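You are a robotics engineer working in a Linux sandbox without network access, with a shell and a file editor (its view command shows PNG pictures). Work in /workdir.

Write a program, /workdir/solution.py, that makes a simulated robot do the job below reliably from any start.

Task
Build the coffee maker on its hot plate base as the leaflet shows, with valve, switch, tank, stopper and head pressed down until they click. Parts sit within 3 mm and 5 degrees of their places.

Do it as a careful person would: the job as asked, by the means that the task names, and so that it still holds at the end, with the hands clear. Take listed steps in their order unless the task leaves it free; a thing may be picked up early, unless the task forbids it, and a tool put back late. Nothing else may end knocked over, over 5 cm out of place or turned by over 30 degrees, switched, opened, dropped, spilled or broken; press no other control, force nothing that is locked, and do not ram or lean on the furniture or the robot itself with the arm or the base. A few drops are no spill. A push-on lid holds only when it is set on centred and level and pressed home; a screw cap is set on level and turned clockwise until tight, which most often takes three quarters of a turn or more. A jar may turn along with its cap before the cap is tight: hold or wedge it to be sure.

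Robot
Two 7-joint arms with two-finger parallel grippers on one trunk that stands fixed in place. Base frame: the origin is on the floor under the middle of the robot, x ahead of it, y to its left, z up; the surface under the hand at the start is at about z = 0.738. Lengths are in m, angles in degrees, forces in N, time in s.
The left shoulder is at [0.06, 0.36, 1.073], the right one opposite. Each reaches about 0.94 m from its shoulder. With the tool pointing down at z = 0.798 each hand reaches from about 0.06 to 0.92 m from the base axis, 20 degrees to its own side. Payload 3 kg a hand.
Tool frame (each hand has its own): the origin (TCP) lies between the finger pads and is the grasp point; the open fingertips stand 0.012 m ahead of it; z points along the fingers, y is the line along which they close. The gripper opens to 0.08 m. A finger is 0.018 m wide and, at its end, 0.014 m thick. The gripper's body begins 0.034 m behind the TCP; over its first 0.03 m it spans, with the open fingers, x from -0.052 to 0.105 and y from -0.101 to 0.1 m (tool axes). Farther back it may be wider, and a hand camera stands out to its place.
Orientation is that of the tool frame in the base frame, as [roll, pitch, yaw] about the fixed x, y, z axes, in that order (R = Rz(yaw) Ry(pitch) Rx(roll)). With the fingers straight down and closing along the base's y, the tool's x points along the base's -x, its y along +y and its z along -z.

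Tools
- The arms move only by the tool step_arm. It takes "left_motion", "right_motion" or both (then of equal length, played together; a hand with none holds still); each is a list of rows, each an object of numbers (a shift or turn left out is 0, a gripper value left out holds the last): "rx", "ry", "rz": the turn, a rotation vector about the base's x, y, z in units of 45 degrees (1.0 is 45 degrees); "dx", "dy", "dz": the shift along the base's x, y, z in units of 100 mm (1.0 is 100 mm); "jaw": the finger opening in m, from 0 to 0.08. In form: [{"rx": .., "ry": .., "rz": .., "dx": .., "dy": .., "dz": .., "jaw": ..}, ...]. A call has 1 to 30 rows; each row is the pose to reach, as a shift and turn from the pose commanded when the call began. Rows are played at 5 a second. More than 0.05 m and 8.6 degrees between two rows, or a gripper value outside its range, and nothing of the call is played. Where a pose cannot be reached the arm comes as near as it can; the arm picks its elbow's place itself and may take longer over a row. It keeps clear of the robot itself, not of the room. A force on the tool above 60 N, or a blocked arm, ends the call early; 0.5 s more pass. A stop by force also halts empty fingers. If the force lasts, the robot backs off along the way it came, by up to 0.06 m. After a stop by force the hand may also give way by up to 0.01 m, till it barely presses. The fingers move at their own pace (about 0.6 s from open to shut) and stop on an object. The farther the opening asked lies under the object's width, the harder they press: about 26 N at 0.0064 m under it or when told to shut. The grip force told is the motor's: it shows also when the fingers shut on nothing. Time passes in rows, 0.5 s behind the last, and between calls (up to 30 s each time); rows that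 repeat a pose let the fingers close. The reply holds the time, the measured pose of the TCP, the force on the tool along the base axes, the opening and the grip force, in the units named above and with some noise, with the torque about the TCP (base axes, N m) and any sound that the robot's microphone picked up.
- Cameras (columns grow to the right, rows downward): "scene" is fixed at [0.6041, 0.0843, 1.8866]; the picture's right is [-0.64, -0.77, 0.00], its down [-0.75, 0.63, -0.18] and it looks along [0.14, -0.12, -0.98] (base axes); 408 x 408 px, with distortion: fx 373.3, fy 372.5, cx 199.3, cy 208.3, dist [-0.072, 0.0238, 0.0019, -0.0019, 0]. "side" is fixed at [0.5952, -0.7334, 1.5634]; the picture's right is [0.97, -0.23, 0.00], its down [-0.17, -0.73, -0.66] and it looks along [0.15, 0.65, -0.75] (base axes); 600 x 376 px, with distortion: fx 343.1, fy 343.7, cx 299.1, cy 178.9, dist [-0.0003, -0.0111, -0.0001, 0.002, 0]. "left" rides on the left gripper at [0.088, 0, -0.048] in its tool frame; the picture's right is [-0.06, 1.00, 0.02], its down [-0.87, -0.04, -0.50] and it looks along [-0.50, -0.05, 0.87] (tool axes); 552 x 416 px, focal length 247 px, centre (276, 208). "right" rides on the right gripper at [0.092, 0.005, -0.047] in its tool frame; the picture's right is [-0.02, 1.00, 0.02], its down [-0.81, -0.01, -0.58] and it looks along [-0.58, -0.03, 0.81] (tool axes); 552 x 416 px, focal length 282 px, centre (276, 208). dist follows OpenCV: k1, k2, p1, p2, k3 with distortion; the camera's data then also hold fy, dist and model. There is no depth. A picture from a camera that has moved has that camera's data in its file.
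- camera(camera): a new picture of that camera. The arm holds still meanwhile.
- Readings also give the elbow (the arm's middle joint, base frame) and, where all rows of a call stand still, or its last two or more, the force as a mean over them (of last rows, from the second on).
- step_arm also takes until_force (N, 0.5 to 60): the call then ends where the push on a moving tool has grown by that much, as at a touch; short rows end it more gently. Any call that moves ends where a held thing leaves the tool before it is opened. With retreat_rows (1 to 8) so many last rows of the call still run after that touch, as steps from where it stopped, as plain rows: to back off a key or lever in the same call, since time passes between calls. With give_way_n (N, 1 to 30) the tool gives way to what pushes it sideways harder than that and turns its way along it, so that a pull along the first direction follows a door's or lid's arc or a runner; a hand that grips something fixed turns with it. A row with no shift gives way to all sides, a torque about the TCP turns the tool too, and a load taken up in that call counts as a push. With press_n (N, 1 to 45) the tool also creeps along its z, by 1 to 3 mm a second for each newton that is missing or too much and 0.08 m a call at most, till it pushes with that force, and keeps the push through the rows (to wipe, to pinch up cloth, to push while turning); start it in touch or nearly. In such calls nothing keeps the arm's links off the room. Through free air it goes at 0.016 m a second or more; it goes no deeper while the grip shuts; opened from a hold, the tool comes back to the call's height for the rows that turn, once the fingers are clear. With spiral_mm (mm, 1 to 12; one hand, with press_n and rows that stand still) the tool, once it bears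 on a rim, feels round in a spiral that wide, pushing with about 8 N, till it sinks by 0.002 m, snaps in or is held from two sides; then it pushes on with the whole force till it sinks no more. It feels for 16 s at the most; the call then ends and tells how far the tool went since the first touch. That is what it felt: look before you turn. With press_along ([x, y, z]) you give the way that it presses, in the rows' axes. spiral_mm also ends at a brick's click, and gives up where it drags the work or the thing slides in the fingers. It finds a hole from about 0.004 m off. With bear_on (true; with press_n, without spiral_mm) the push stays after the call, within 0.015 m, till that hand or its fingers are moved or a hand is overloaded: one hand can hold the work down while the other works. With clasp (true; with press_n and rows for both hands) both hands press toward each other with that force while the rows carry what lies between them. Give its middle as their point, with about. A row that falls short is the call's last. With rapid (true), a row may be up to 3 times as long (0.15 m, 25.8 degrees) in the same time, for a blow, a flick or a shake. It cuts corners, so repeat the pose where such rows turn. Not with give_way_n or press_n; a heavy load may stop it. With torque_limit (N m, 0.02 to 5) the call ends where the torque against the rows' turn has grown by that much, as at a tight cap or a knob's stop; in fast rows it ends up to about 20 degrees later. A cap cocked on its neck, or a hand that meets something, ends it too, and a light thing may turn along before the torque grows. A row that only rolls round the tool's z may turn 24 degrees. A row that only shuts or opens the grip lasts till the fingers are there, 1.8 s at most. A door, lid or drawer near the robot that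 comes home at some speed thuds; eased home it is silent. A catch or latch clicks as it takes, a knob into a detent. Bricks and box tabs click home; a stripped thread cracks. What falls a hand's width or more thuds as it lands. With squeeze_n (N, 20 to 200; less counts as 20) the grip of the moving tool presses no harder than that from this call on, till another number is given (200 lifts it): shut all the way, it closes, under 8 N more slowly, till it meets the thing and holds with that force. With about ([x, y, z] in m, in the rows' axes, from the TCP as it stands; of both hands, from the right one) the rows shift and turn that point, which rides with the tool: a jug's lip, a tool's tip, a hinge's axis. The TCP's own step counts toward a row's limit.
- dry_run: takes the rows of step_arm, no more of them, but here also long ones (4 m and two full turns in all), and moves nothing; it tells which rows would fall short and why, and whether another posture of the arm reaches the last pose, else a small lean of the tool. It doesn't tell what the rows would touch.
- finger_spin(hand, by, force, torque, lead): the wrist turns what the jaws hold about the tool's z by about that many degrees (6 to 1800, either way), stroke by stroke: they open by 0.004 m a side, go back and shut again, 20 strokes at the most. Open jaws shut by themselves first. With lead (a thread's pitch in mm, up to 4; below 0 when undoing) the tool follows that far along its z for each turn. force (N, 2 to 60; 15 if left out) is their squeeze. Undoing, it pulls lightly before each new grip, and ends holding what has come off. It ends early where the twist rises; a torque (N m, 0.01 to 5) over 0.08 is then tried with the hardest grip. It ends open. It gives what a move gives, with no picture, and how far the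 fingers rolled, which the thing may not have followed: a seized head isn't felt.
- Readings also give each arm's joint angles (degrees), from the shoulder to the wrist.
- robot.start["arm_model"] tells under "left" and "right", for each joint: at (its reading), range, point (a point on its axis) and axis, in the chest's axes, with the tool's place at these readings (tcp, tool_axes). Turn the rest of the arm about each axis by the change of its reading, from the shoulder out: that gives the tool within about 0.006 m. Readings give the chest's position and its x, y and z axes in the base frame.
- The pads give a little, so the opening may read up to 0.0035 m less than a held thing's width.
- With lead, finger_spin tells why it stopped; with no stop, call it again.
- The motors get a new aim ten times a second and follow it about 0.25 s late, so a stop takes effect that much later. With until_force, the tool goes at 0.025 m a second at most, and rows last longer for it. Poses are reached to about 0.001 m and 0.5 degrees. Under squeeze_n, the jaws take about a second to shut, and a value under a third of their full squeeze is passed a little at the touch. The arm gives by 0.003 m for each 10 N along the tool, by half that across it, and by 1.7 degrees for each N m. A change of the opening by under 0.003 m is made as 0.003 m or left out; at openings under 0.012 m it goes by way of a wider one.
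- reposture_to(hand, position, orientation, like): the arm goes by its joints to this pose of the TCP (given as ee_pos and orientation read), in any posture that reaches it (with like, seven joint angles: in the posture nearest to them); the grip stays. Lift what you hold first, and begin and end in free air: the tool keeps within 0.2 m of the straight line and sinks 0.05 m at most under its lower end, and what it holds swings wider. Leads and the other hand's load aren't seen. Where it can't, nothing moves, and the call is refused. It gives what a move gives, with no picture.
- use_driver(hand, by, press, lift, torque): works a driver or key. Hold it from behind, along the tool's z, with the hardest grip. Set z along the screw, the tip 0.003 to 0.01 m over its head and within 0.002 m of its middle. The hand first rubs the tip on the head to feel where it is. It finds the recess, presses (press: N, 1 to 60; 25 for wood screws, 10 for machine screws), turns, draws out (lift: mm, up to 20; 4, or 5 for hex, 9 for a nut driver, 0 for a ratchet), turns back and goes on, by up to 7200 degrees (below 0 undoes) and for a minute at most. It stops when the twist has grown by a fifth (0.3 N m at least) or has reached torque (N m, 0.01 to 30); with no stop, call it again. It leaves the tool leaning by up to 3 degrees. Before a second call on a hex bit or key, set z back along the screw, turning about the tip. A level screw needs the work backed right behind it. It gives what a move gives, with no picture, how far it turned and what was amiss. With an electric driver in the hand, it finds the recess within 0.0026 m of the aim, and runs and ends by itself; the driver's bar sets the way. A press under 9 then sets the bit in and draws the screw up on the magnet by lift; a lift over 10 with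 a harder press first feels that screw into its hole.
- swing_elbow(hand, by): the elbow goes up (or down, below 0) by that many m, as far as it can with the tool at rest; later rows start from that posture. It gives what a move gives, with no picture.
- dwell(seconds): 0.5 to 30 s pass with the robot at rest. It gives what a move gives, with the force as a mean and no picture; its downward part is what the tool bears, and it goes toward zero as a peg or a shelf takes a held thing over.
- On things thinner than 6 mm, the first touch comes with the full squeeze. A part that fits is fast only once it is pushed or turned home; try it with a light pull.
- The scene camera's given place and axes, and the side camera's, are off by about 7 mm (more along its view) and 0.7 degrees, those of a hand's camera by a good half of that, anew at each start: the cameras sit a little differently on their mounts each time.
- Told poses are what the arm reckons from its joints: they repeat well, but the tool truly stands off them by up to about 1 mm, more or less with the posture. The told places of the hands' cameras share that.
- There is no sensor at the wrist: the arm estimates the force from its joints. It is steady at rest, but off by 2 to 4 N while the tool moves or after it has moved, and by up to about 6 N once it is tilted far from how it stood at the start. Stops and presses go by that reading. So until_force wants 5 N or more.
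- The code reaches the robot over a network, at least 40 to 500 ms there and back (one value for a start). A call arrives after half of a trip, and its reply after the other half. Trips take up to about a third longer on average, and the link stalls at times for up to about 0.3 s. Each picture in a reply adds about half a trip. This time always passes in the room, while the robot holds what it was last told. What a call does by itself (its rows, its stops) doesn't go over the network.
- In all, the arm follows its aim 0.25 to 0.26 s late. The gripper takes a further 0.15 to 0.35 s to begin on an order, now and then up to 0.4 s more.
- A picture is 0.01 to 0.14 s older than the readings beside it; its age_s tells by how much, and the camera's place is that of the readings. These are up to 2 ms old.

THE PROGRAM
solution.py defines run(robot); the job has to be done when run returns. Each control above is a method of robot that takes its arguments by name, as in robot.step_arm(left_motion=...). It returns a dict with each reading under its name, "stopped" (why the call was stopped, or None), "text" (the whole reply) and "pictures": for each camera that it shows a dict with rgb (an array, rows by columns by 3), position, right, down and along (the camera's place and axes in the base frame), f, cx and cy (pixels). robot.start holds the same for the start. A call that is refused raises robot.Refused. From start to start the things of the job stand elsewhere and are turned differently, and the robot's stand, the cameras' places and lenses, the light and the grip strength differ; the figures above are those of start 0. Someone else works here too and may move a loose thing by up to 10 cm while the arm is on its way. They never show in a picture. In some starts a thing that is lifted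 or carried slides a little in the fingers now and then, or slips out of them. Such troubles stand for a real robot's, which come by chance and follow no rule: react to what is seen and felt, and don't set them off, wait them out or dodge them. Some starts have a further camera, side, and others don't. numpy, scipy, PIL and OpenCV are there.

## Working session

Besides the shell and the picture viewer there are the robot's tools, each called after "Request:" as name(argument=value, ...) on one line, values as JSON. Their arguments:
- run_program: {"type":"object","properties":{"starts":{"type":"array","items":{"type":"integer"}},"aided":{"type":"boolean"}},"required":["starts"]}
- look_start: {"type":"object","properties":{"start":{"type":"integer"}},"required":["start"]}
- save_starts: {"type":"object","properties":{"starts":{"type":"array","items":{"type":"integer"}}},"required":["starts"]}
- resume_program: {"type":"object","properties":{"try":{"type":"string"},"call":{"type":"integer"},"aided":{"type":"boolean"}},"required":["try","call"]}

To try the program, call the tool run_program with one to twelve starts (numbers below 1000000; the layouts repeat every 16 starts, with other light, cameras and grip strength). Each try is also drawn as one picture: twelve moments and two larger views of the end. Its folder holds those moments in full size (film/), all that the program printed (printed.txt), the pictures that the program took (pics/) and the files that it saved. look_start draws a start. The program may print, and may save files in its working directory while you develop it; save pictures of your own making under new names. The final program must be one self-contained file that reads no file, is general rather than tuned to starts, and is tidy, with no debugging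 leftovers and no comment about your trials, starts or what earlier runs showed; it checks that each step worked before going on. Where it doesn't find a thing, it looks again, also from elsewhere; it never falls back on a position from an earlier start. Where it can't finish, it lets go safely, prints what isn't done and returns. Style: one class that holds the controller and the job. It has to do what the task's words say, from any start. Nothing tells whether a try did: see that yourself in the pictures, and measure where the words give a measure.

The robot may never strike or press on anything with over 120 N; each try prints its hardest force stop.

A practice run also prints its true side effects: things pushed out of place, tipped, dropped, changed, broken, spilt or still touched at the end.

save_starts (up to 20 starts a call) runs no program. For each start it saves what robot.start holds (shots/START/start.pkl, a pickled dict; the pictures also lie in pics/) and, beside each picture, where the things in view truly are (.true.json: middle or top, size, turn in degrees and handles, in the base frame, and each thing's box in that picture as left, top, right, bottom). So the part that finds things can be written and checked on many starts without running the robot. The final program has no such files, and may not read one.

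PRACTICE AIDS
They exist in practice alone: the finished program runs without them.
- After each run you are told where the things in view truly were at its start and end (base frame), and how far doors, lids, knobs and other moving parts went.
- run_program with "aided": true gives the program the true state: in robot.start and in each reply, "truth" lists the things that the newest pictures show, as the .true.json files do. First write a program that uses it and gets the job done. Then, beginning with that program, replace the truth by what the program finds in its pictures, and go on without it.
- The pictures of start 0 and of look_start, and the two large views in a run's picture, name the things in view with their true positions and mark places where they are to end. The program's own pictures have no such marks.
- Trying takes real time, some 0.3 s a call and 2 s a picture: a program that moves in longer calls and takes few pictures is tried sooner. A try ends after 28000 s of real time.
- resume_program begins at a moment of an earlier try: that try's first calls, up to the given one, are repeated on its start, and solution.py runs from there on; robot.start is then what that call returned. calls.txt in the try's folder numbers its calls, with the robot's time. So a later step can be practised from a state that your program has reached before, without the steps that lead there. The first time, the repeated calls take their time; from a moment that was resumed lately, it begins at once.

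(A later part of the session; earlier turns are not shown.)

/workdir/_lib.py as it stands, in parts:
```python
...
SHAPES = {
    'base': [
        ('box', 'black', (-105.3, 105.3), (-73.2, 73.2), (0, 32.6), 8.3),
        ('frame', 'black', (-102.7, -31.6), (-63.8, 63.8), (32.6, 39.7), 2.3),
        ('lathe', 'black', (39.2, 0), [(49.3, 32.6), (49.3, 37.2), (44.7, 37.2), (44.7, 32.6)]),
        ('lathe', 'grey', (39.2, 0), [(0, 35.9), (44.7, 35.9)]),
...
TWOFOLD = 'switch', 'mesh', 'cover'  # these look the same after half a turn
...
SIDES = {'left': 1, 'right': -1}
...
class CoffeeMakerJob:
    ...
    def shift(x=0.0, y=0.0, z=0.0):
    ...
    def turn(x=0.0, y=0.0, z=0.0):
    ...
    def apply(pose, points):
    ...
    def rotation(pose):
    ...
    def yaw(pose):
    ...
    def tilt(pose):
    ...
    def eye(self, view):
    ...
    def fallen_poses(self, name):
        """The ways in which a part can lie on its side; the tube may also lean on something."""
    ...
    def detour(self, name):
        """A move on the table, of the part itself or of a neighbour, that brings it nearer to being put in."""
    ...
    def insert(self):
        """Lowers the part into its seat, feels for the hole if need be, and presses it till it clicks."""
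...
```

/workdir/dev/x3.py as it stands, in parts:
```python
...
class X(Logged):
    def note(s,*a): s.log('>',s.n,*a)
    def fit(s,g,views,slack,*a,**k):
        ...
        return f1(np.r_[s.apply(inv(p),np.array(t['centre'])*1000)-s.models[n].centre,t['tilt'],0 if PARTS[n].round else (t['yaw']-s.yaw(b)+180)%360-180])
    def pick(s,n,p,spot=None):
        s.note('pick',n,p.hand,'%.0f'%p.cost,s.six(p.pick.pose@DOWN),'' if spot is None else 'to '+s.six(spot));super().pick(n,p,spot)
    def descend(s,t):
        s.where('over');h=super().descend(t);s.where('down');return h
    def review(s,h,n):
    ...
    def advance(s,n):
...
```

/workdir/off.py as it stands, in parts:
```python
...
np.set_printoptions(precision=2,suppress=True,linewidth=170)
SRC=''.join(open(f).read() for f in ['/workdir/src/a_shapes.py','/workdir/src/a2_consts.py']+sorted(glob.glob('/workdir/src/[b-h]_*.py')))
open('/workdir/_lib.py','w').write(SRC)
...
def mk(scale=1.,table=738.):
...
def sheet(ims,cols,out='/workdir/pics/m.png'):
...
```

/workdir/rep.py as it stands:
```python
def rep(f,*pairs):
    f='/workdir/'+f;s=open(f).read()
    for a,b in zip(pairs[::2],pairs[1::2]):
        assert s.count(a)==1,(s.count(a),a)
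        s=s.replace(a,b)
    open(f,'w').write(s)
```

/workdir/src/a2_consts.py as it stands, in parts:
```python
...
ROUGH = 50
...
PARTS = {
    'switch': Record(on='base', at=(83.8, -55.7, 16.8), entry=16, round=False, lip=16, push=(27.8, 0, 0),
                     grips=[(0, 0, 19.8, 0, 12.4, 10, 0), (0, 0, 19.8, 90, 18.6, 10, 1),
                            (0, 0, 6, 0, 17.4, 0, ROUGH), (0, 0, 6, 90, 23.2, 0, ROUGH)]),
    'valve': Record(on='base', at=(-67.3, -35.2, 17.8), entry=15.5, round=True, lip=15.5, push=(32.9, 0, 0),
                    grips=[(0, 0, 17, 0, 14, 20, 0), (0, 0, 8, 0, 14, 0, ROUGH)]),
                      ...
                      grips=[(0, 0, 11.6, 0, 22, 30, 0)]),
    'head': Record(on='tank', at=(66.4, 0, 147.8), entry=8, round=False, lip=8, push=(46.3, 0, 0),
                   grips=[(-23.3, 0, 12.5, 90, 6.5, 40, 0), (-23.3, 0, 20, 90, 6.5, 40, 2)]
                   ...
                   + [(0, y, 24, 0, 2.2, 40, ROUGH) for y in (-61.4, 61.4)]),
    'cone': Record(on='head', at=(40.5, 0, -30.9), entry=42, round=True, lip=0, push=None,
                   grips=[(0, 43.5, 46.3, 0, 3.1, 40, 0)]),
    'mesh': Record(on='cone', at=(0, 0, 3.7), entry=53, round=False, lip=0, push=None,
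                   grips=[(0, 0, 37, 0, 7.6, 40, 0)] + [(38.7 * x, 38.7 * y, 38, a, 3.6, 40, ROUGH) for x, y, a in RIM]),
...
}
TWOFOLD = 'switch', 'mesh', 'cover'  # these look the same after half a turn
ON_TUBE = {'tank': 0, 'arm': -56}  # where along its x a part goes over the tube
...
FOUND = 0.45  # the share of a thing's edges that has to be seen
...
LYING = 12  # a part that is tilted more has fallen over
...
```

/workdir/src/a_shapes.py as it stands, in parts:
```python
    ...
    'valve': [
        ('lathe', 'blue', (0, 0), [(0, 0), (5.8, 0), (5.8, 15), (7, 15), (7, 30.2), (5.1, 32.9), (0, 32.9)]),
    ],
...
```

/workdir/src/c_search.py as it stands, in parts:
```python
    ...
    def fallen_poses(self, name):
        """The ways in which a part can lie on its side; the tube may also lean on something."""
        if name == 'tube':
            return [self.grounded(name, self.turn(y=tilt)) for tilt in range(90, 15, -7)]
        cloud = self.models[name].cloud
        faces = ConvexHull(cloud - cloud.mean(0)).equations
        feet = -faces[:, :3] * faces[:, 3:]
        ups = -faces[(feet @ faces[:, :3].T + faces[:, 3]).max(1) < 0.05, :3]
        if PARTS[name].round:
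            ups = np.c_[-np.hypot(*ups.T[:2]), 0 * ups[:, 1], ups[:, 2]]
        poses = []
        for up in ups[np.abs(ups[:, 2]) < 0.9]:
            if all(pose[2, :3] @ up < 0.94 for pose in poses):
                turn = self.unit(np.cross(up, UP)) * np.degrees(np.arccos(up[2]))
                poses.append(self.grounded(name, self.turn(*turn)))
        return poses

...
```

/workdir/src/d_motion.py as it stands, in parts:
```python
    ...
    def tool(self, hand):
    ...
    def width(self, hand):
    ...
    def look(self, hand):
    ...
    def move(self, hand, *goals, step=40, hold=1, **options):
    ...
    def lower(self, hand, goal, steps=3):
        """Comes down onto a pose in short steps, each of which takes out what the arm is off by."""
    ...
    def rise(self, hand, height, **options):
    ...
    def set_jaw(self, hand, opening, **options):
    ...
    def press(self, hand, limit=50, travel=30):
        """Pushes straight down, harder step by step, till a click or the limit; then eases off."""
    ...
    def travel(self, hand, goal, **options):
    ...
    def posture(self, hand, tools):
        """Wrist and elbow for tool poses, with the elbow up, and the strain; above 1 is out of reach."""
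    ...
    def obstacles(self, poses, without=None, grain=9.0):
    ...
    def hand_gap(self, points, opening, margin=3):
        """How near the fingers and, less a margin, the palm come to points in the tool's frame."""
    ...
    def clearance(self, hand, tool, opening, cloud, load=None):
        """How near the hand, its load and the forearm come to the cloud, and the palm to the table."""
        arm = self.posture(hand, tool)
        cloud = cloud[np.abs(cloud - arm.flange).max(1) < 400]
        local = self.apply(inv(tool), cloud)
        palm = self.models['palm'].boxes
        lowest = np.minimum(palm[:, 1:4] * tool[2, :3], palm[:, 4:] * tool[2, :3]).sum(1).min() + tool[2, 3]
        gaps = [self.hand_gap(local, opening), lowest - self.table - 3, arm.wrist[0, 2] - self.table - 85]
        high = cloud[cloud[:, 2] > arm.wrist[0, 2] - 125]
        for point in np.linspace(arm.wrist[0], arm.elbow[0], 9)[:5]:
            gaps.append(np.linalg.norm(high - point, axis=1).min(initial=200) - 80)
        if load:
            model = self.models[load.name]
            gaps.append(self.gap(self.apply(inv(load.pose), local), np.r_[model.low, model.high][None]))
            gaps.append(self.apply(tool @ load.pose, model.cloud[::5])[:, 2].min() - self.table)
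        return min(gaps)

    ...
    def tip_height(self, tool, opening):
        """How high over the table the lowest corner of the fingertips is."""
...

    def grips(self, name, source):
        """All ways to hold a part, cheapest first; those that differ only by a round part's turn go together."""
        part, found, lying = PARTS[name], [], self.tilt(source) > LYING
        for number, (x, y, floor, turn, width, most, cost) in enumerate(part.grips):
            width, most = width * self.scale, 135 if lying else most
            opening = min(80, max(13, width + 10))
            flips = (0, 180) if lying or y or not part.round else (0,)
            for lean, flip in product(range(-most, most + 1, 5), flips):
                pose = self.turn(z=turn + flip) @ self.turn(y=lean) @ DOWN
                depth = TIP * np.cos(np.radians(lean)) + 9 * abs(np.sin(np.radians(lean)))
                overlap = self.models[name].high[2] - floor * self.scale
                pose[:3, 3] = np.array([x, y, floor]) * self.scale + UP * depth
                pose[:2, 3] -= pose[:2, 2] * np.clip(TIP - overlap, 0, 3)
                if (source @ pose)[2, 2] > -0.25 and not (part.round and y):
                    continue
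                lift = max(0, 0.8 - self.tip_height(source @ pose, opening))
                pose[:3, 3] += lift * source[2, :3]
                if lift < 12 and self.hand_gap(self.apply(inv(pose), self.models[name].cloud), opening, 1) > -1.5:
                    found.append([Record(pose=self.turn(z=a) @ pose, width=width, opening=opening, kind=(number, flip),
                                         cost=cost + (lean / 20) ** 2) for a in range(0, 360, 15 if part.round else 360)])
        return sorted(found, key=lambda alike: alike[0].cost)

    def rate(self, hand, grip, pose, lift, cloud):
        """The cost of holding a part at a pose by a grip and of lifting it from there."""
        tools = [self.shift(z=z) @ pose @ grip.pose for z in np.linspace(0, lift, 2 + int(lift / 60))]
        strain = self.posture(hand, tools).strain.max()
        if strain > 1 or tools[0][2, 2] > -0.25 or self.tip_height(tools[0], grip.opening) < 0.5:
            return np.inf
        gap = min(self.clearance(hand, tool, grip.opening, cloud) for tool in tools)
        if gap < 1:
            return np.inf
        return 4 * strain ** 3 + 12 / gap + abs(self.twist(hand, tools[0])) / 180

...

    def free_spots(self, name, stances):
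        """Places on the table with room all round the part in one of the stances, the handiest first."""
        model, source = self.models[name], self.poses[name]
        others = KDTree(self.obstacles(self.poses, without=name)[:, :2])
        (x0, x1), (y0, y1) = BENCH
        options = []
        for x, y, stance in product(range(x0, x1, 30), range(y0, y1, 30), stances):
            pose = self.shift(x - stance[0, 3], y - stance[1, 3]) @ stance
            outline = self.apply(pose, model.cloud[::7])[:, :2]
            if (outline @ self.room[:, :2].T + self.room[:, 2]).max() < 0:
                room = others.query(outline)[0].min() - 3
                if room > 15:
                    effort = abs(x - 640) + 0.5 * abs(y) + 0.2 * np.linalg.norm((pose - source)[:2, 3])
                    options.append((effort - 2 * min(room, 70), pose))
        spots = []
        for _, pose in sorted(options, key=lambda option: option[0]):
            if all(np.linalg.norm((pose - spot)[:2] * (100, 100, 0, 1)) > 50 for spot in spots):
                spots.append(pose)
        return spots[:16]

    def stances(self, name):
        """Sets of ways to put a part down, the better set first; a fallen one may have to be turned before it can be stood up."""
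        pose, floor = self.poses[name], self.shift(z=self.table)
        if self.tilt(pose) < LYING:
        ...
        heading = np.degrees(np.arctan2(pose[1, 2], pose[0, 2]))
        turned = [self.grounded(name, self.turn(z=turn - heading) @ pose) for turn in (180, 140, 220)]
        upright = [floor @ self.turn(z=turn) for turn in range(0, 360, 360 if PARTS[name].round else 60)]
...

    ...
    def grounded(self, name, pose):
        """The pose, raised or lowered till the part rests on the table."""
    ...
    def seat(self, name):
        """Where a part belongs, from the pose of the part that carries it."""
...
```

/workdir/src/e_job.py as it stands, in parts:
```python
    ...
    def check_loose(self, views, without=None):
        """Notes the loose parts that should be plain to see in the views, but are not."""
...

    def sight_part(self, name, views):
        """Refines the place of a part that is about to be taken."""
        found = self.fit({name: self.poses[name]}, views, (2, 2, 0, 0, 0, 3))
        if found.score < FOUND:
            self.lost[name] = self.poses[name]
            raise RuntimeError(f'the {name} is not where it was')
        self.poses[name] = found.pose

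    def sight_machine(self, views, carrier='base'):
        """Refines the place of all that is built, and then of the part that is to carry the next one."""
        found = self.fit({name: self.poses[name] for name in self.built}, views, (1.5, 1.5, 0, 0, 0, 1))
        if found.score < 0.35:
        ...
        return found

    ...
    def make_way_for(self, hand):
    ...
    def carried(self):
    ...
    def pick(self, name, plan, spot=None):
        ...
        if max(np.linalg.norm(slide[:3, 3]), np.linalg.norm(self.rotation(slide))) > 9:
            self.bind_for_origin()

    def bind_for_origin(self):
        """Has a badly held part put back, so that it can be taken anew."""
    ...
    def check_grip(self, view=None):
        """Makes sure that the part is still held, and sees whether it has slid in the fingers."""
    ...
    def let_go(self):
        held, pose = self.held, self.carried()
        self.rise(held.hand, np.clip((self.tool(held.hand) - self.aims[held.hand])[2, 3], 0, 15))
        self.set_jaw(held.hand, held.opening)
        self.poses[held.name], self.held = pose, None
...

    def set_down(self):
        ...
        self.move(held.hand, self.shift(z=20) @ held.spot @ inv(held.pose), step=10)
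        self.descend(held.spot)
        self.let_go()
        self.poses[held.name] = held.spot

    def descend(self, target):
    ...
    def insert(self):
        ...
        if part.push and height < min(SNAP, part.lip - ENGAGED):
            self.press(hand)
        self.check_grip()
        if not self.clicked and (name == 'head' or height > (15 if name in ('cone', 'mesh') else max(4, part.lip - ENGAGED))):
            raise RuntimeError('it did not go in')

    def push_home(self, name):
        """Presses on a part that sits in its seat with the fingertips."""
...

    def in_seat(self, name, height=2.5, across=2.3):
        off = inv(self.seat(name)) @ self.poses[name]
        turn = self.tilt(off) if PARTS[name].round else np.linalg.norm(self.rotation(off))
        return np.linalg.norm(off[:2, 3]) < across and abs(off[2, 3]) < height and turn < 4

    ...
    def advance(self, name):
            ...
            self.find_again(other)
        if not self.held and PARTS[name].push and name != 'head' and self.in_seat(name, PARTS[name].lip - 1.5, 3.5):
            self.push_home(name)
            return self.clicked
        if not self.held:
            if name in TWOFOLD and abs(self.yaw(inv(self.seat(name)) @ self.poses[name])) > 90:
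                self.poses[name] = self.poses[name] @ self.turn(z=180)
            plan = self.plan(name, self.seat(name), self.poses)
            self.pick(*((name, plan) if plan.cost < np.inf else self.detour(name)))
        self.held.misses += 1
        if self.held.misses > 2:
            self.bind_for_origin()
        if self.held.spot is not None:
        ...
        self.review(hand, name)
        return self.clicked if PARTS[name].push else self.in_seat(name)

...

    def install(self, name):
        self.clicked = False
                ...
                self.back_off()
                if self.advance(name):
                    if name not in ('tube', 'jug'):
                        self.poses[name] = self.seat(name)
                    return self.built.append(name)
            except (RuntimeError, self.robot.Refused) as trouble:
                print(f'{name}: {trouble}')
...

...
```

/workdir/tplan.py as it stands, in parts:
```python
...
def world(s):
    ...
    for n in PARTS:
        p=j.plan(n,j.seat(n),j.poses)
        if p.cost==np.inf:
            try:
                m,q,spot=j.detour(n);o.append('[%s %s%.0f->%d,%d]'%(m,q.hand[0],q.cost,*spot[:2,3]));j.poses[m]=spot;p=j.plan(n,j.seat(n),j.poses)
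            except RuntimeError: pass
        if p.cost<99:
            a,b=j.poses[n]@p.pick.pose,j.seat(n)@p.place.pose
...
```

```bash
cd /workdir && export OMP_NUM_THREADS=1; cat > /tmp/e4.py <<'EOF'
import sys;sys.path.insert(0,'/workdir')
from rep import rep
rep('src/d_motion.py','''        tools = [self.shift(z=z) @ pose @ grip.pose for z in np.linspace(0, lift, 2 + int(lift / 60))]
        strain = self.posture(hand, tools).strain.max()
        if strain > 1 or tools[0][2, 2] > -0.25 or self.tip_height(tools[0], grip.opening) < 0.5:
''','''        tool = pose @ grip.pose
        if tool[2, 2] > LEVEL or self.tip_height(tool, grip.opening) < 0.5 or self.palm_height(tool) < 1:
            return np.inf
        tools = [self.shift(z=z) @ tool for z in np.linspace(0, lift, 2 + int(lift / 60))]
        strain = self.posture(hand, tools).strain.max()
        if strain > 1:
''',
'''        palm = self.models['palm'].boxes
        lowest = np.minimum(palm[:, 1:4] * tool[2, :3], palm[:, 4:] * tool[2, :3]).sum(1).min() + tool[2, 3]
        gaps = [self.hand_gap(local, opening), lowest - self.table - 3,''','''        gaps = [self.hand_gap(local, opening), self.palm_height(tool),''',
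'''    def grips(self''','''    def palm_height(self, tool):
        palm = self.models['palm'].boxes
        return np.minimum(palm[:, 1:4] * tool[2, :3], palm[:, 4:] * tool[2, :3]).sum(1).min() + tool[2, 3] - self.table - 2

    def grips(self''',
"(source @ pose)[2, 2] > -0.25","(source @ pose)[2, 2] > LEVEL",
"for turn in (180, 140, 220)]","for turn in (70, -70)]")
rep('src/a2_consts.py',"TRIES =","LEVEL = 0.02  # the fingers never point higher than this\nTRIES =")
rep('src/a_shapes.py',"(7, 15), (7, 30.2), (5.1, 32.9), (0, 32.9)","(7.1, 15), (7.1, 30.6), (5.1, 33.3), (0, 33.3)")
EOF
python3 /tmp/e4.py; cat > /tmp/t.py <<'EOF'
import sys;sys.path.insert(0,'/workdir')
from tplan import *
j=world(0);j.poses={k:j.poses[k] for k in('base','valve','switch','tube')}
for n in('valve','switch','tube'):
  src=j.shift(620,250)@j.turn(z=60)@j.grounded(n,j.turn(y=90));j.poses[n]=src;cloud=j.obstacles(j.poses,without=n,grain=3.)
  for al in j.grips(n,src):
    p=[j.rate('left',g,src,60,cloud) for g in al]
    if min(p)<99:
        g=al[np.argmin(p)];up=[j.shift(620,250,j.table)@j.turn(z=a) for a in range(0,360,30)]
        print(n,g.kind,round(180-j.tilt(g.pose)),g.pose[:3,3].round(),'%.0f'%min(p),'up %.0f'%min(j.rate('left',g,u,60,cloud) for u in up),'gap %.1f'%j.clearance('left',up[0]@g.pose,g.opening,cloud[:1]),'seat %.0f'%min(j.rate('left',q,j.seat(n),45,cloud) for q in al)) if g.cost<ROUGH and 180-j.tilt(g.pose)<(76 if n!='tube' else 91) and (n!='tube' or g.kind[0]==0) else 0
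  j.poses[n]=np.eye(4)
EOF
python3 /tmp/t.py
```

```text
valve (0, 0) 45 [-9.  0. 31.] 2 up inf gap -22.2 seat inf
valve (0, 0) 50 [-9.  0. 31.] 1 up inf gap -31.8 seat inf
valve (0, 0) 55 [-9.  0. 30.] 1 up inf gap -41.1 seat inf
valve (0, 0) 60 [-9.  0. 30.] 1 up inf gap -49.9 seat inf
valve (0, 0) 65 [-8.  0. 29.] 1 up inf gap -58.3 seat inf
valve (0, 180) 65 [-8.  0. 29.] 5 up inf gap -2.6 seat inf
valve (0, 0) 70 [-8.  0. 29.] 1 up inf gap -66.1 seat inf
valve (0, 180) 70 [-8.  0. 29.] 2 up inf gap -8.4 seat inf
valve (0, 0) 75 [-7.  0. 28.] 1 up inf gap -73.3 seat inf
valve (0, 180) 75 [-7.  0. 28.] 1 up inf gap -14.1 seat inf
switch (0, 0) 45 [-4.  0. 33.] 2 up inf gap -19.5 seat inf
switch (0, 0) 50 [-4.  0. 33.] 1 up inf gap -29.1 seat inf
switch (0, 0) 55 [-4.  0. 33.] 1 up inf gap -38.4 seat inf
switch (0, 0) 60 [-4.  0. 32.] 1 up inf gap -47.2 seat inf
switch (0, 0) 65 [-4.  0. 32.] 1 up inf gap -55.6 seat inf
switch (0, 180) 65 [-4.  0. 32.] 5 up inf gap 0.1 seat inf
switch (0, 0) 70 [-3.  0. 31.] 1 up inf gap -63.4 seat inf
switch (0, 180) 70 [-3.  0. 31.] 2 up inf gap -5.7 seat inf
switch (0, 0) 75 [-3.  0. 31.] 1 up inf gap -70.6 seat inf
switch (0, 180) 75 [-3.  0. 31.] 1 up inf gap -11.4 seat inf
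tube (0, 0) 45 [-11.   0. 173.] 3 up 1 gap 37.0 seat 1
tube (0, 0) 50 [-11.   0. 173.] 2 up 1 gap 37.0 seat 1
tube (0, 0) 55 [-11.   0. 172.] 1 up 1 gap 37.0 seat 1
tube (0, 0) 60 [-11.   0. 172.] 1 up 1 gap 37.0 seat 1
tube (0, 0) 65 [-11.   0. 172.] 1 up 1 gap 37.0 seat 2
tube (0, 180) 65 [-11.   0. 172.] 5 up 1 gap 37.0 seat 2
tube (0, 0) 70 [-10.   0. 171.] 1 up 1 gap 37.0 seat 2
tube (0, 180) 70 [-10.   0. 171.] 2 up 1 gap 37.0 seat 2
tube (0, 0) 75 [-10.   0. 170.] 1 up 1 gap 37.0 seat 2
tube (0, 180) 75 [-10.   0. 170.] 1 up 1 gap 37.0 seat 2
tube (0, 0) 80 [ -9.   0. 169.] 1 up 1 gap 37.0 seat 3
tube (0, 180) 80 [ -9.   0. 169.] 1 up 1 gap 37.0 seat 2
tube (0, 0) 85 [ -9.   0. 169.] 1 up 1 gap 37.0 seat 3
tube (0, 180) 85 [ -9.   0. 169.] 1 up 1 gap 37.0 seat 3
tube (0, 0) 90 [ -8.   0. 168.] 1 up 1 gap 37.0 seat 4
tube (0, 180) 90 [ -8.   0. 168.] 1 up 1 gap 37.0 seat 3
```

```bash
cd /workdir && export OMP_NUM_THREADS=1; cat > /tmp/e5.py <<'EOF'
import sys,re;sys.path.insert(0,'/workdir')
from rep import rep
def sub(f,a,b,new):
    s=open('/workdir/'+f).read();t,n=re.subn(r'    def %s\(.*?(?=    def %s\()'%(a,b),lambda m:new,s,flags=re.S);assert n==1;open('/workdir/'+f,'w').write(t)
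sub('src/d_motion.py','stances','detour','''    def upright(self, pose):
        return self.shift(*pose[:2, 3], self.table) @ self.turn(z=self.yaw(pose))

    def stances(self, name):
        """Sets of ways to put a part down, the better set first.

        A fallen part is raised till it stands up by itself, or else laid so that a hand can do that.
        """
        pose = self.poses[name]
        if self.tilt(pose) < LYING:
            return [[self.upright(self.seat(name)), self.upright(pose)]]
        ahead = self.turn(z=-np.degrees(np.arctan2(pose[1, 2], pose[0, 2]))) @ pose
        raised = self.grounded(name, self.turn(y=8 - self.tilt(pose)) @ ahead)
        laid = self.grounded(name, self.turn(y=(90 - self.tilt(pose)) * (name == 'tube')) @ ahead)
        sets = [[self.turn(z=turn) @ raised for turn in range(0, 360, 60)], [self.turn(z=turn) @ laid for turn in (70, -70)]]
        return sets[name == 'tube':]

''')
sub('src/e_job.py','sight_part','sight_machine','''    def sight_part(self, name, views):
        """Refines the place of a part that is about to be taken; the last view has to show it there."""
        guess = {name: self.poses[name]}
        found = self.fit(guess, views[-1:], (2, 2, 0, 0, 0, 3))
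        if found.score < FOUND:
            self.lost[name] = self.poses[name]
            raise RuntimeError(f'the {name} is not where it was')
        self.poses[name] = self.fit(guess, views, (1.2, 1.2, 0, 0, 0, 3)).pose

''')
sub('src/e_job.py','pick','bind_for_origin','''    def grasp(self, name, plan, spot=None):
        """Takes hold of a part; it is then bound for its seat, or for a spot on the table."""
        hand, grip = plan.hand, plan.pick
        self.make_way_for(hand)
        self.failed_grips.append((name, hand, grip.kind))
        self.travel(hand, self.shift(z=60) @ self.poses[name] @ grip.pose, jaw=grip.opening)
        self.failed_grips.pop()
        view = self.look(hand)
        self.sight_part(name, [view])
        self.check_loose([view], without=name)
        if self.lost:
            raise RuntimeError('something nearby was moved')
        self.move(hand, self.shift(z=28) @ self.poses[name] @ grip.pose, step=12)
        self.sight_part(name, [view, self.look(hand)])
        goal = self.poses[name] @ grip.pose
        self.move(hand, self.shift(z=24) @ goal)
        if not self.lower(hand, goal, 2) and (self.tool(hand) - goal)[2, 3] > 2.5:
            self.lost[name] = self.poses[name]
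            raise RuntimeError('the fingers met something')
        off = inv(goal) @ self.tool(hand)
        self.set_jaw(hand, 0)
        if abs(self.width(hand) - grip.width) > min(2.5, 0.7 * grip.width):
            self.set_jaw(hand, grip.opening)
            self.failed_grips.append((name, hand, grip.kind))
            self.lost[name] = self.poses[name]
            raise RuntimeError('the grasp missed')
        # The jaws centre the part between them; across that line it stays as it lay.
        pose = inv(plan.place.pose @ self.shift(off[0, 3], 0, off[2, 3]) @ self.turn(y=self.rotation(off)[1]))
        self.held = Record(hand=hand, name=name, pose=pose, opening=grip.opening, width=self.width(hand),
                           origin=self.poses.pop(name) @ grip.pose @ inv(plan.place.pose), spot=spot, misses=0)

    def pick(self, name, plan, spot=None):
        self.grasp(name, plan, spot)
        pose = self.held.pose
        self.rise(plan.hand, 60)
        self.check_grip(self.look(plan.hand))
        slide = self.held.pose @ inv(pose)
        if max(np.linalg.norm(slide[:3, 3]), np.linalg.norm(self.rotation(slide))) > 9:
            self.bind_for_origin()

''')
rep('src/e_job.py',
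'''        held, pose = self.held, self.carried()
        self.rise(held.hand, np.clip((self.tool(held.hand) - self.aims[held.hand])[2, 3], 0, 15))
''','''        """Opens the jaws; the hand first rises a little, or its fingertips would drag the part aside."""
        held, pose = self.held, self.carried()
        self.rise(held.hand, 1.2 + np.clip((self.tool(held.hand) - self.aims[held.hand])[2, 3], 0, 15))
''',
'''        self.descend(held.spot)
        self.let_go()
        self.poses[held.name] = held.spot
''','''        self.lower(held.hand, self.shift(z=-0.8) @ held.spot @ inv(held.pose))
        self.let_go()
        if held.spot[2, 3] < self.table + 15 and self.tilt(held.spot) < LYING:
            self.poses[held.name] = self.upright(self.poses[held.name])

    def nudge(self, name):
        """Moves a part that sits a little off to the middle of its seat."""
        seat = self.seat(name)
        plan = self.plan(name, self.poses[name], self.poses)
        if plan.cost == np.inf:
            raise RuntimeError('there is no way to set it right')
        if PARTS[name].round:
            seat = seat @ self.turn(z=self.yaw(inv(seat) @ self.poses[name]))
        plan.place = plan.pick
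        self.grasp(name, plan)
        self.rise(plan.hand, 1)
        self.lower(plan.hand, self.shift(z=0.5) @ seat @ inv(self.held.pose))
        self.let_go()
        self.review(plan.hand, name)
''',
'''        if not self.held and PARTS[name].push and name != 'head' and self.in_seat(name, PARTS[name].lip - 1.5, 3.5):
            self.push_home(name)
            return self.clicked
''','''        if not self.held and PARTS[name].push and name != 'head' and self.in_seat(name, PARTS[name].lip - 1.5, 3.5):
            self.push_home(name)
            return self.clicked
        if not self.held and not PARTS[name].push and self.in_seat(name, 2.5, 6, 12):
            return True
''',
"return self.clicked if PARTS[name].push else self.in_seat(name)","return self.clicked if PARTS[name].push else self.in_seat(name, 2.5, 6, 12)",
"height=2.5, across=2.3):","height, across, angle=4):","and turn < 4","and turn < angle",
'''        self.press(hand)
        self.rise(hand, 50)
''','''        self.press(hand)
        self.rise(hand, 50)
        self.poses[name][2, 3] = self.seat(name)[2, 3]
        self.review(hand, name)
''',
'''                if self.advance(name):
                    if name not in ('tube', 'jug'):
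                        self.poses[name] = self.seat(name)
                    return self.built.append(name)
''','''                if self.clicked and not self.held and PARTS[name].push or self.advance(name):
                    self.centre(name)
                    return self.built.append(name)
''',
'''    def install(self''','''    def centre(self, name):
        """Sees to it that a part with play sits well within its tolerance; the stopper takes the jug along."""
        if name == 'stopper':
            self.poses['jug'][:2, 3] = self.seat('jug')[:2, 3]
        if name in LOOSE_FIT:
            for across in (1.3, 1.5, 1.8):
                if self.in_seat(name, 2.5, across, 2.5):
                    break
                self.nudge(name)
            if not self.in_seat(name, 2.5, 2.5):
                raise RuntimeError('it does not stay in its place')
            self.poses[name] = self.shift(z=self.seat(name)[2, 3] - self.table) @ self.upright(self.poses[name])
        elif name != 'tube':
            self.poses[name] = self.seat(name)

    def install(self''')
rep('src/a2_consts.py',"TWOFOLD =","LOOSE_FIT = 'jug', 'stopper', 'cone', 'mesh', 'arm'\nTWOFOLD =",
"at=(66.4, 0, 147.8)","at=(66.1, 0, 147.9)","at=(40.5, 0, -30.9), entry=42","at=(40.5, 0, -30.6), entry=42","at=(0, 0, 3.7)","at=(0, 0, 3.9)","at=(83.8, -55.7, 16.8), entry=16, round=False, lip=16","at=(84.1, -55.8, 17.4), entry=15.4, round=False, lip=15.4","push=(32.9","push=(33.3")
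rep('dev/x3.py',"    def descend(s","    def nudge(s,n):\n        s.note('nudge',n);super().nudge(n)\n    def descend(s")
EOF
python3 /tmp/e5.py; cat >> rep.py <<'EOF'
def sub(f,a,b,new):
    import re
    s=open('/workdir/'+f).read();t,n=re.subn(r'    def %s\(.*?(?=    def %s\()'%(a,b),lambda m:new,s,flags=re.S);assert n==1;open('/workdir/'+f,'w').write(t)
EOF
(timeout 550 python3 t11.py 0 2 4 > /tmp/t11a.txt 2>&1 &) ; sleep 3; timeout 550 python3 t11.py 1 3 5; cat /tmp/t11a.txt
```

```text
1 sw:[jug]TTTT sw:[jug]TTTT va:[tan]TT12/5 va:T12/5 tu:FAIL tu:FAIL co:38/19 co:40/14 me:TU10/10 me:TU10/10 320s
0 sw:[jug]TTTT sw:TTTTT va:T8/0 va:FAIL tu:FAIL tu:[jug][jug][jug][jug][jug] co:50/5 co:42/14 me:T8/0 me:T15/10 298s
```

```bash
cd /workdir && export OMP_NUM_THREADS=1; cat > t11.py <<'EOF'
from tplan import *
# t11.py parts reps layouts.. : random fallen parts: can the planner get them to the seat?
ims=[]
def draw(j,n,w):
    im=np.full((200,400,3),255,np.uint8)
    for m,c in [(None,j.backdrop)]+[(m,j.apply(p,j.models[m].cloud)) for m,p in j.poses.items()]:
        u=((650-c[:,1])/3).astype(int).clip(0,399);v=((1100-c[:,0])/3).astype(int).clip(0,199);im[v,u]=(255,0,0) if m==n else (0,0,200) if m=='tank' else (120,120,120)
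    cv2.putText(im,w,(3,195),0,.4,(0,0,0),1);return im
for s in map(int,sys.argv[3:]):
    rng=np.random.default_rng(s);j=world(s);o=[];t=time.time()
    for n in PARTS:
        if n[:2] in sys.argv[1]:
          keep=dict(j.poses);tree=KDTree(j.obstacles(j.poses,without=n,grain=3.)[:,:2])
          for rep in range(int(sys.argv[2])):
            j.poses=dict(keep)
            for _ in range(999):
                R=j.fallen_poses(n);r=R[0] if n=='tube' else R[rng.integers(len(R))]
                if j.tilt(r)>120: continue
                p=j.shift(*keep[n][:2,3]+rng.normal(0,35,2))@j.turn(z=rng.uniform(0,360))@r
                if tree.query(j.apply(p,j.models[n].cloud)[:,:2])[0].min()>5: break
            j.poses[n]=p;w=n[:2]+'%d:'%j.tilt(p);im=draw(j,n,'')
            for k in range(4):
                q=j.plan(n,j.seat(n),j.poses)
                if q.cost<np.inf: w+='%d/%d'%(180-j.tilt(j.poses[n]@q.pick.pose),180-j.tilt(j.seat(n)@q.place.pose));break
                try: m,q,spot=j.detour(n)
                except RuntimeError: w+='FAIL';break
                w+=('[%s]'%m[:3] if m!=n else 'U' if j.tilt(spot)<12 else 'T');j.poses[m]=j.upright(spot) if j.tilt(spot)<12 else spot
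                if n in TWOFOLD and j.tilt(j.poses[n])<12 and abs(j.yaw(np.linalg.inv(j.seat(n))@j.poses[n]))>90: j.poses[n]=j.poses[n]@j.turn(z=180)
            o.append(w)
            if '/' not in w: cv2.putText(im,f'{s} {w}',(3,195),0,.4,(0,0,0),1);ims.append(im)
          j.poses=keep
        j.poses[n]=j.seat(n);j.built.append(n)
    print(s,*o,'%.0fs'%(time.time()-t),flush=True)
if ims: sheet(ims[:9],3,'/workdir/pics/f_%s.png'%sys.argv[1])
EOF
(timeout 550 python3 t11.py tu 2 0 1 2 3 > /tmp/t11a.txt 2>&1 &) ; sleep 3; timeout 550 python3 t11.py sw,va 2 0 1 2 ; cat /tmp/t11a.txt
```

```text
0 sw110:[jug]TTT sw89:TTTT va89:U0/0 va89:FAIL 150s
1 sw89:[jug]TTT sw89:[jug]TTT va89:[tan]TU5/5 va89:U5/5 237s
0 tu90:FAIL tu90:FAIL 3s
1 tu90:FAIL tu90:FAIL 3s
2 tu90:40/50 tu90:FAIL 2s
3 tu90:FAIL tu90:FAIL 3s
```

View /workdir/pics/f_tu.png

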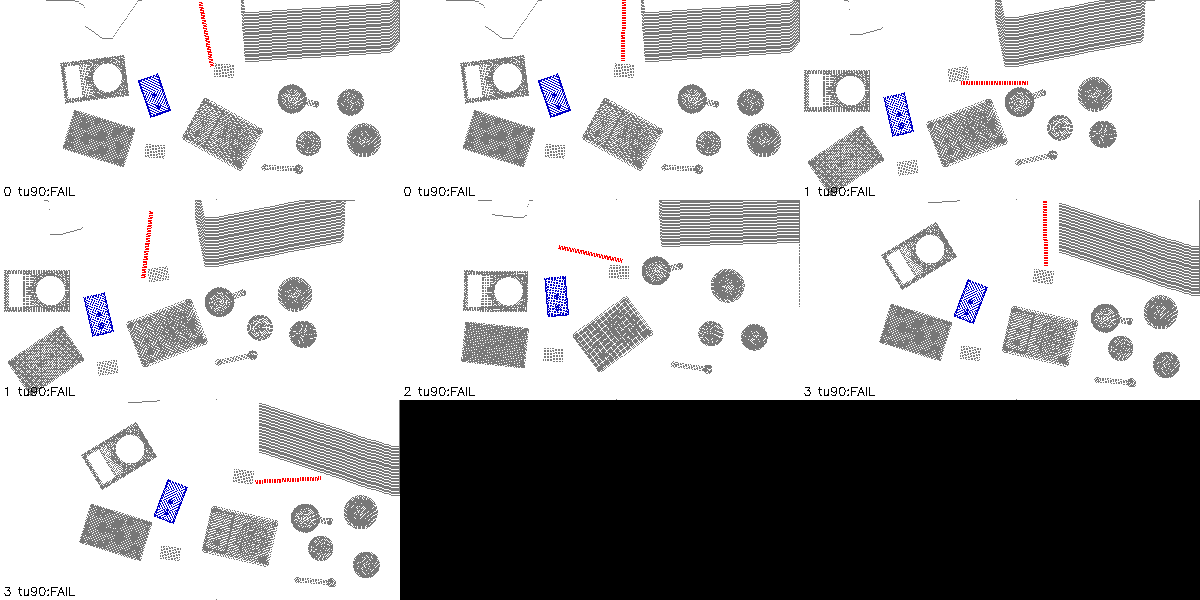

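```bash
cd /workdir && export OMP_NUM_THREADS=1; cat > /tmp/e6.py <<'EOF'
import sys,re;sys.path.insert(0,'/workdir')
from rep import *
rep('src/c_search.py','''        cloud = self.models[name].cloud
        faces = ConvexHull(cloud - cloud.mean(0)).equations
''','''        faces = ConvexHull(self.models[name].cloud - self.models[name].centre).equations
''',"ups[np.abs(ups[:, 2]) < 0.9]","ups[np.abs(ups[:, 2] - 0.3) < 0.6]")
rep('src/e_job.py','''            plan = self.plan(name, self.seat(name), self.poses)
''','''            plan = self.plan(name, self.seat(name), self.poses)
            if plan.cost == np.inf and name == 'tube' and self.tilt(self.poses[name]) > 70:
                self.poses[name] = self.poses[name] @ self.shift(z=self.models[name].high[2]) @ self.turn(y=180)
                plan = self.plan(name, self.seat(name), self.poses)
''')
EOF
python3 /tmp/e6.py; (timeout 550 python3 t11.py sw 2 3 4 5 6 > /tmp/t11a.txt 2>&1 &) ; sleep 3; timeout 400 python3 t11.py sw, 2 0 1 2 ; cat /tmp/t11a.txt
```

```text
0 sw82:TTTT sw82:[jug]TTT 156s
1 sw82:[jug]TTT sw82:[jug]TTT 161s
2 sw82:TU10/10 sw82:[jug]TU10/10 55s
3 sw82:TTTT sw82:[jug]TTT 176s
4 sw82:FAIL sw82:TTTT 104s
5 sw82:47/35 sw82:U10/10 6s
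```

```bash
cd /workdir && export OMP_NUM_THREADS=1; cat > /tmp/e7.py <<'EOF'
import sys,re;sys.path.insert(0,'/workdir')
from rep import *
sub('src/d_motion.py','plan','vantage','''    def plan(self, name, poses, spots=None):
        """The best hand and grip to bring a part to its seat, or to one of some spots; a round part may end turned."""
        source, cloud = poses[name], self.obstacles(poses, without=name, grain=3.0)
        targets, lift = ([self.seat(name)], PARTS[name].entry + 30) if spots is None else (spots, 60)
        best = Record(cost=np.inf)
        for alike, hand in product(self.grips(name, source), SIDES):
            if alike[0].cost + 0.6 > best.cost or (alike[0].cost >= ROUGH and spots is None):
                break
            picks = [self.rate(hand, grip, source, 60, cloud) for grip in alike]
            cost = alike[0].cost + min(picks) + 10 * self.failed_grips.count((name, hand, alike[0].kind))
            for target in targets:
                if cost + 0.6 >= best.cost:
                    break
                places = [self.rate(hand, grip, target, lift, cloud) for grip in alike]
                if cost + min(places) < best.cost:
                    best = Record(cost=cost + min(places), name=name, hand=hand, pick=alike[np.argmin(picks)],
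                                  place=alike[np.argmin(places)], spot=None if spots is None else target)
                cost += 0.1
        return best if best.cost < np.inf else None

''')
sub('src/d_motion.py','stances','grounded','''    def stances(self, name, tilt, turns):
        """A fallen part's pose, raised or lowered to a tilt, with its top toward each of some directions."""
        pose = self.poses[name]
        ahead = self.turn(z=-np.degrees(np.arctan2(pose[1, 2], pose[0, 2]))) @ pose
        return [self.grounded(name, self.turn(z=turn) @ self.turn(y=tilt - self.tilt(pose)) @ ahead) for turn in turns]

    def detour(self, name):
        """A move on the table, of the part itself or of a neighbour, that brings it nearer to being put in.

        A fallen part is raised so far that it stands up by itself when it is let go.
        """
        source = self.poses[name]
        lying = self.tilt(source) > LYING
        goals = self.free_spots(name, self.stances(name, 8, range(0, 360, 40)), 300) if lying and name != 'tube' else None
        plan = self.plan(name, self.poses, goals)
        if plan:
            return plan

        def helps(other, pose):
            return self.plan(name, {**self.poses, other: pose}, [source] if lying and other != name else goals)

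        loose = [other for other in PARTS if other not in self.built
                 and (other + ' stand' not in SHAPES or self.tilt(self.poses[other]) > LYING)]
        for other in sorted(loose, key=lambda other: np.linalg.norm((self.poses[other] - source)[:2, 3]))[:5]:
            pose = self.poses[other]
            if not (other == name or helps(other, np.eye(4))) or not self.plan(other, self.poses, [pose]):
                continue
            stances = [self.upright(self.seat(other)), self.upright(pose)]
            if self.tilt(pose) > LYING:
                stances = self.stances(other, 90 if other == 'tube' else self.tilt(pose), (70, -70))
            for spot in self.free_spots(other, stances, 24):
                plan = helps(other, spot) and self.plan(other, self.poses, [spot])
                if plan:
                    return plan
        raise RuntimeError('there is no way to take it')

''')
rep('src/d_motion.py','def free_spots(self, name, stances):','def free_spots(self, name, stances, count):',
'''        spots = []
        for _, pose in sorted(options, key=lambda option: option[0]):
            if all(np.linalg.norm((pose - spot)[:2] * (100, 100, 0, 1)) > 50 for spot in spots):
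                spots.append(pose)
        return spots[:16]
''','''        spots = np.zeros((0, 4, 4))
        for _, pose in sorted(options, key=lambda option: option[0]):
            if (np.linalg.norm((pose - spots)[:, :2] * (100, 100, 100, 1), axis=(1, 2)) > 50).all():
                spots = np.r_[spots, [pose]]
        return spots[:count]
''')
rep('src/e_job.py','''    def grasp(self, name, plan, spot=None):''','''    def grasp(self, plan):''',
"        hand, grip = plan.hand, plan.pick\n","        name, hand, grip = plan.name, plan.hand, plan.pick\n","spot=spot,","spot=plan.spot,",
"def pick(self, name, plan, spot=None):\n        self.grasp(name, plan, spot)","def pick(self, plan):\n        self.grasp(plan)",
'''        plan = self.plan(name, self.poses[name], self.poses)
        if plan.cost == np.inf:''','''        plan = self.plan(name, self.poses, [seat])
        if not plan:''',"self.grasp(name, plan)","self.grasp(plan)",
'''            plan = self.plan(name, self.seat(name), self.poses)
            if plan.cost == np.inf and''','''            plan = self.plan(name, self.poses)
            if not plan and''',"                plan = self.plan(name, self.seat(name), self.poses)","                plan = self.plan(name, self.poses)",
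"self.pick(*((name, plan) if plan.cost < np.inf else self.detour(name)))","self.pick(plan or self.detour(name))")
rep('dev/x3.py',"def pick(s,n,p,spot=None):\n","def pick(s,p):\n        n,spot=p.name,p.spot\n","super().pick(n,p,spot)","super().pick(p)")
rep('t11.py',"q=j.plan(n,j.seat(n),j.poses)","q=j.plan(n,j.poses)","if q.cost<np.inf:","if q:","try: m,q,spot=j.detour(n)","try: q=j.detour(n);m,spot=q.name,q.spot")
rep('tplan.py',"        p=j.plan(n,j.seat(n),j.poses)\n        if p.cost==np.inf:","        p=j.plan(n,j.poses)\n        if not p:","m,q,spot=j.detour(n);","q=j.detour(n);m,spot=q.name,q.spot;","p=j.plan(n,j.seat(n),j.poses)","p=j.plan(n,j.poses)","if p.cost<99:","if p:")
EOF
python3 /tmp/e7.py; (timeout 560 python3 t11.py sw,va,me 2 3 4 5 6 > /tmp/t11a.txt 2>&1 &) ; sleep 3; timeout 560 python3 t11.py sw,va,co 2 0 1 2 7; cat /tmp/t11a.txt
```

```text
3 sw82:TU10/10 sw82:[jug]TU10/10 va89:FAIL va89:TU5/5 me59:U5/5 me59:U0/0 104s
4 sw82:FAIL sw82:TU10/10 va89:U0/0 va89:TU0/0 me59:U5/5 me59:U5/5 56s
5 sw82:47/35 sw82:U10/10 va89:[tan]T24/65 va89:TU0/0 me59:U0/0 me59:U0/0 58sTraceback (most recent call last):
  File "/workdir/t11.py", line 17, in <module>
    R=j.fallen_poses(n);r=R[0] if n=='tube' else R[rng.integers(len(R))]
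                                                   ~~~~~~~~~~~~^^^^^^^^
  File "numpy/random/_generator.pyx", line 677, in numpy.random._generator.Generator.integers
  File "numpy/random/_bounded_integers.pyx", line 1334, in numpy.random._bounded_integers._rand_int64
ValueError: high <= 0
```

```bash
cd /workdir && export OMP_NUM_THREADS=1; sed -i 's/faces\[:, 3\]).max(1) < 0.05/faces[:, 3]).max(1) < 0.3/' src/c_search.py; python3 -c "
from off import *
for sc in (.95,.98,1,1.02,1.04):
  j=mk(sc);print({n:sorted({round(j.tilt(p)) for p in j.fallen_poses(n)}) for n in PARTS if n!='tube'})"; (timeout 560 python3 tplan.py 0 1 2 3 4 5 6 7 8 9 10 11 12 13 14 15 > /tmp/t11a.txt 2>&1 &) ; sleep 3; timeout 560 python3 t11.py sw,va,co 2 0 1 2 7; sleep 30; grep -c . /tmp/t11a.txt; grep "NONE\|Error" /tmp/t11a.txt
```

```text
{'switch': [82, 83], 'valve': [86], 'tank': [90], 'jug': [35, 37, 90], 'stopper': [], 'head': [88, 90], 'cone': [55], 'mesh': [59], 'arm': [90], 'cover': []}
{'switch': [82, 83], 'valve': [85], 'tank': [90], 'jug': [35, 44, 90, 91], 'stopper': [], 'head': [88, 90], 'cone': [55], 'mesh': [59], 'arm': [90], 'cover': []}
{'switch': [82, 83], 'valve': [85], 'tank': [90], 'jug': [32, 37, 90], 'stopper': [], 'head': [88, 90], 'cone': [56], 'mesh': [59], 'arm': [90], 'cover': []}
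{'switch': [82, 83], 'valve': [85], 'tank': [90], 'jug': [32, 39, 42, 90], 'stopper': [], 'head': [88, 90], 'cone': [55], 'mesh': [59], 'arm': [90], 'cover': []}
{'switch': [82, 83], 'valve': [86], 'tank': [90], 'jug': [34, 42, 90], 'stopper': [], 'head': [88, 90], 'cone': [54], 'mesh': [59], 'arm': [90], 'cover': []}
6Traceback (most recent call last):
  File "/workdir/t11.py", line 17, in <module>
    R=j.fallen_poses(n);r=R[0] if n=='tube' else R[rng.integers(len(R))]
                                                   ~~~~~~~~~~~~^^^^^^^^
  File "numpy/random/_generator.pyx", line 677, in numpy.random._generator.Generator.integers
  File "numpy/random/_bounded_integers.pyx", line 1334, in numpy.random._bounded_integers._rand_int64
ValueError: high <= 0
```

```bash
cd /workdir && export OMP_NUM_THREADS=1; python3 - <<'EOF'
from rep import *
rep('src/c_search.py','''        ups = -faces[(feet @ faces[:, :3].T + faces[:, 3]).max(1) < 0.3, :3]
''','''        overhang = (feet @ faces[:, :3].T + faces[:, 3]).max(1)
        ups = -faces[np.argsort(overhang)[:np.sum(overhang < 0.015 * self.models[name].radius)], :3]
''')
EOF
python3 -c "
from off import *
import collections
C=collections.Counter()
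for sc in np.arange(.94,1.06,.005):
  j=mk(sc)
  for n in ('switch','valve','cone','mesh','jug'): P=j.fallen_poses(n);C[n,len(P),*sorted({round(j.tilt(p)/2)*2 for p in P})]+=1
print(sorted(C.items()))"
```

```text
[(('cone', 1, 56), 25), (('jug', 9, 32, 40, 44, 90), 5), (('jug', 9, 32, 40, 46, 90), 1), (('jug', 9, 32, 40, 90), 4), (('jug', 9, 32, 42, 46, 90, 100), 3), (('jug', 9, 32, 42, 90), 8), (('jug', 9, 32, 44, 90), 4), (('mesh', 10, 60), 5), (('mesh', 11, 60), 11), (('mesh', 12, 60), 8), (('mesh', 13, 60), 1), (('switch', 4, 82), 25), (('valve', 1, 90), 25)]
```

```bash
cd /workdir && export OMP_NUM_THREADS=1; (timeout 1500 python3 t11.py sw,va,co 2 0 1 2 7 > /tmp/t11b.txt 2>&1 &); python3 build.py dev/x3.py
```

```text
1619 lines
```

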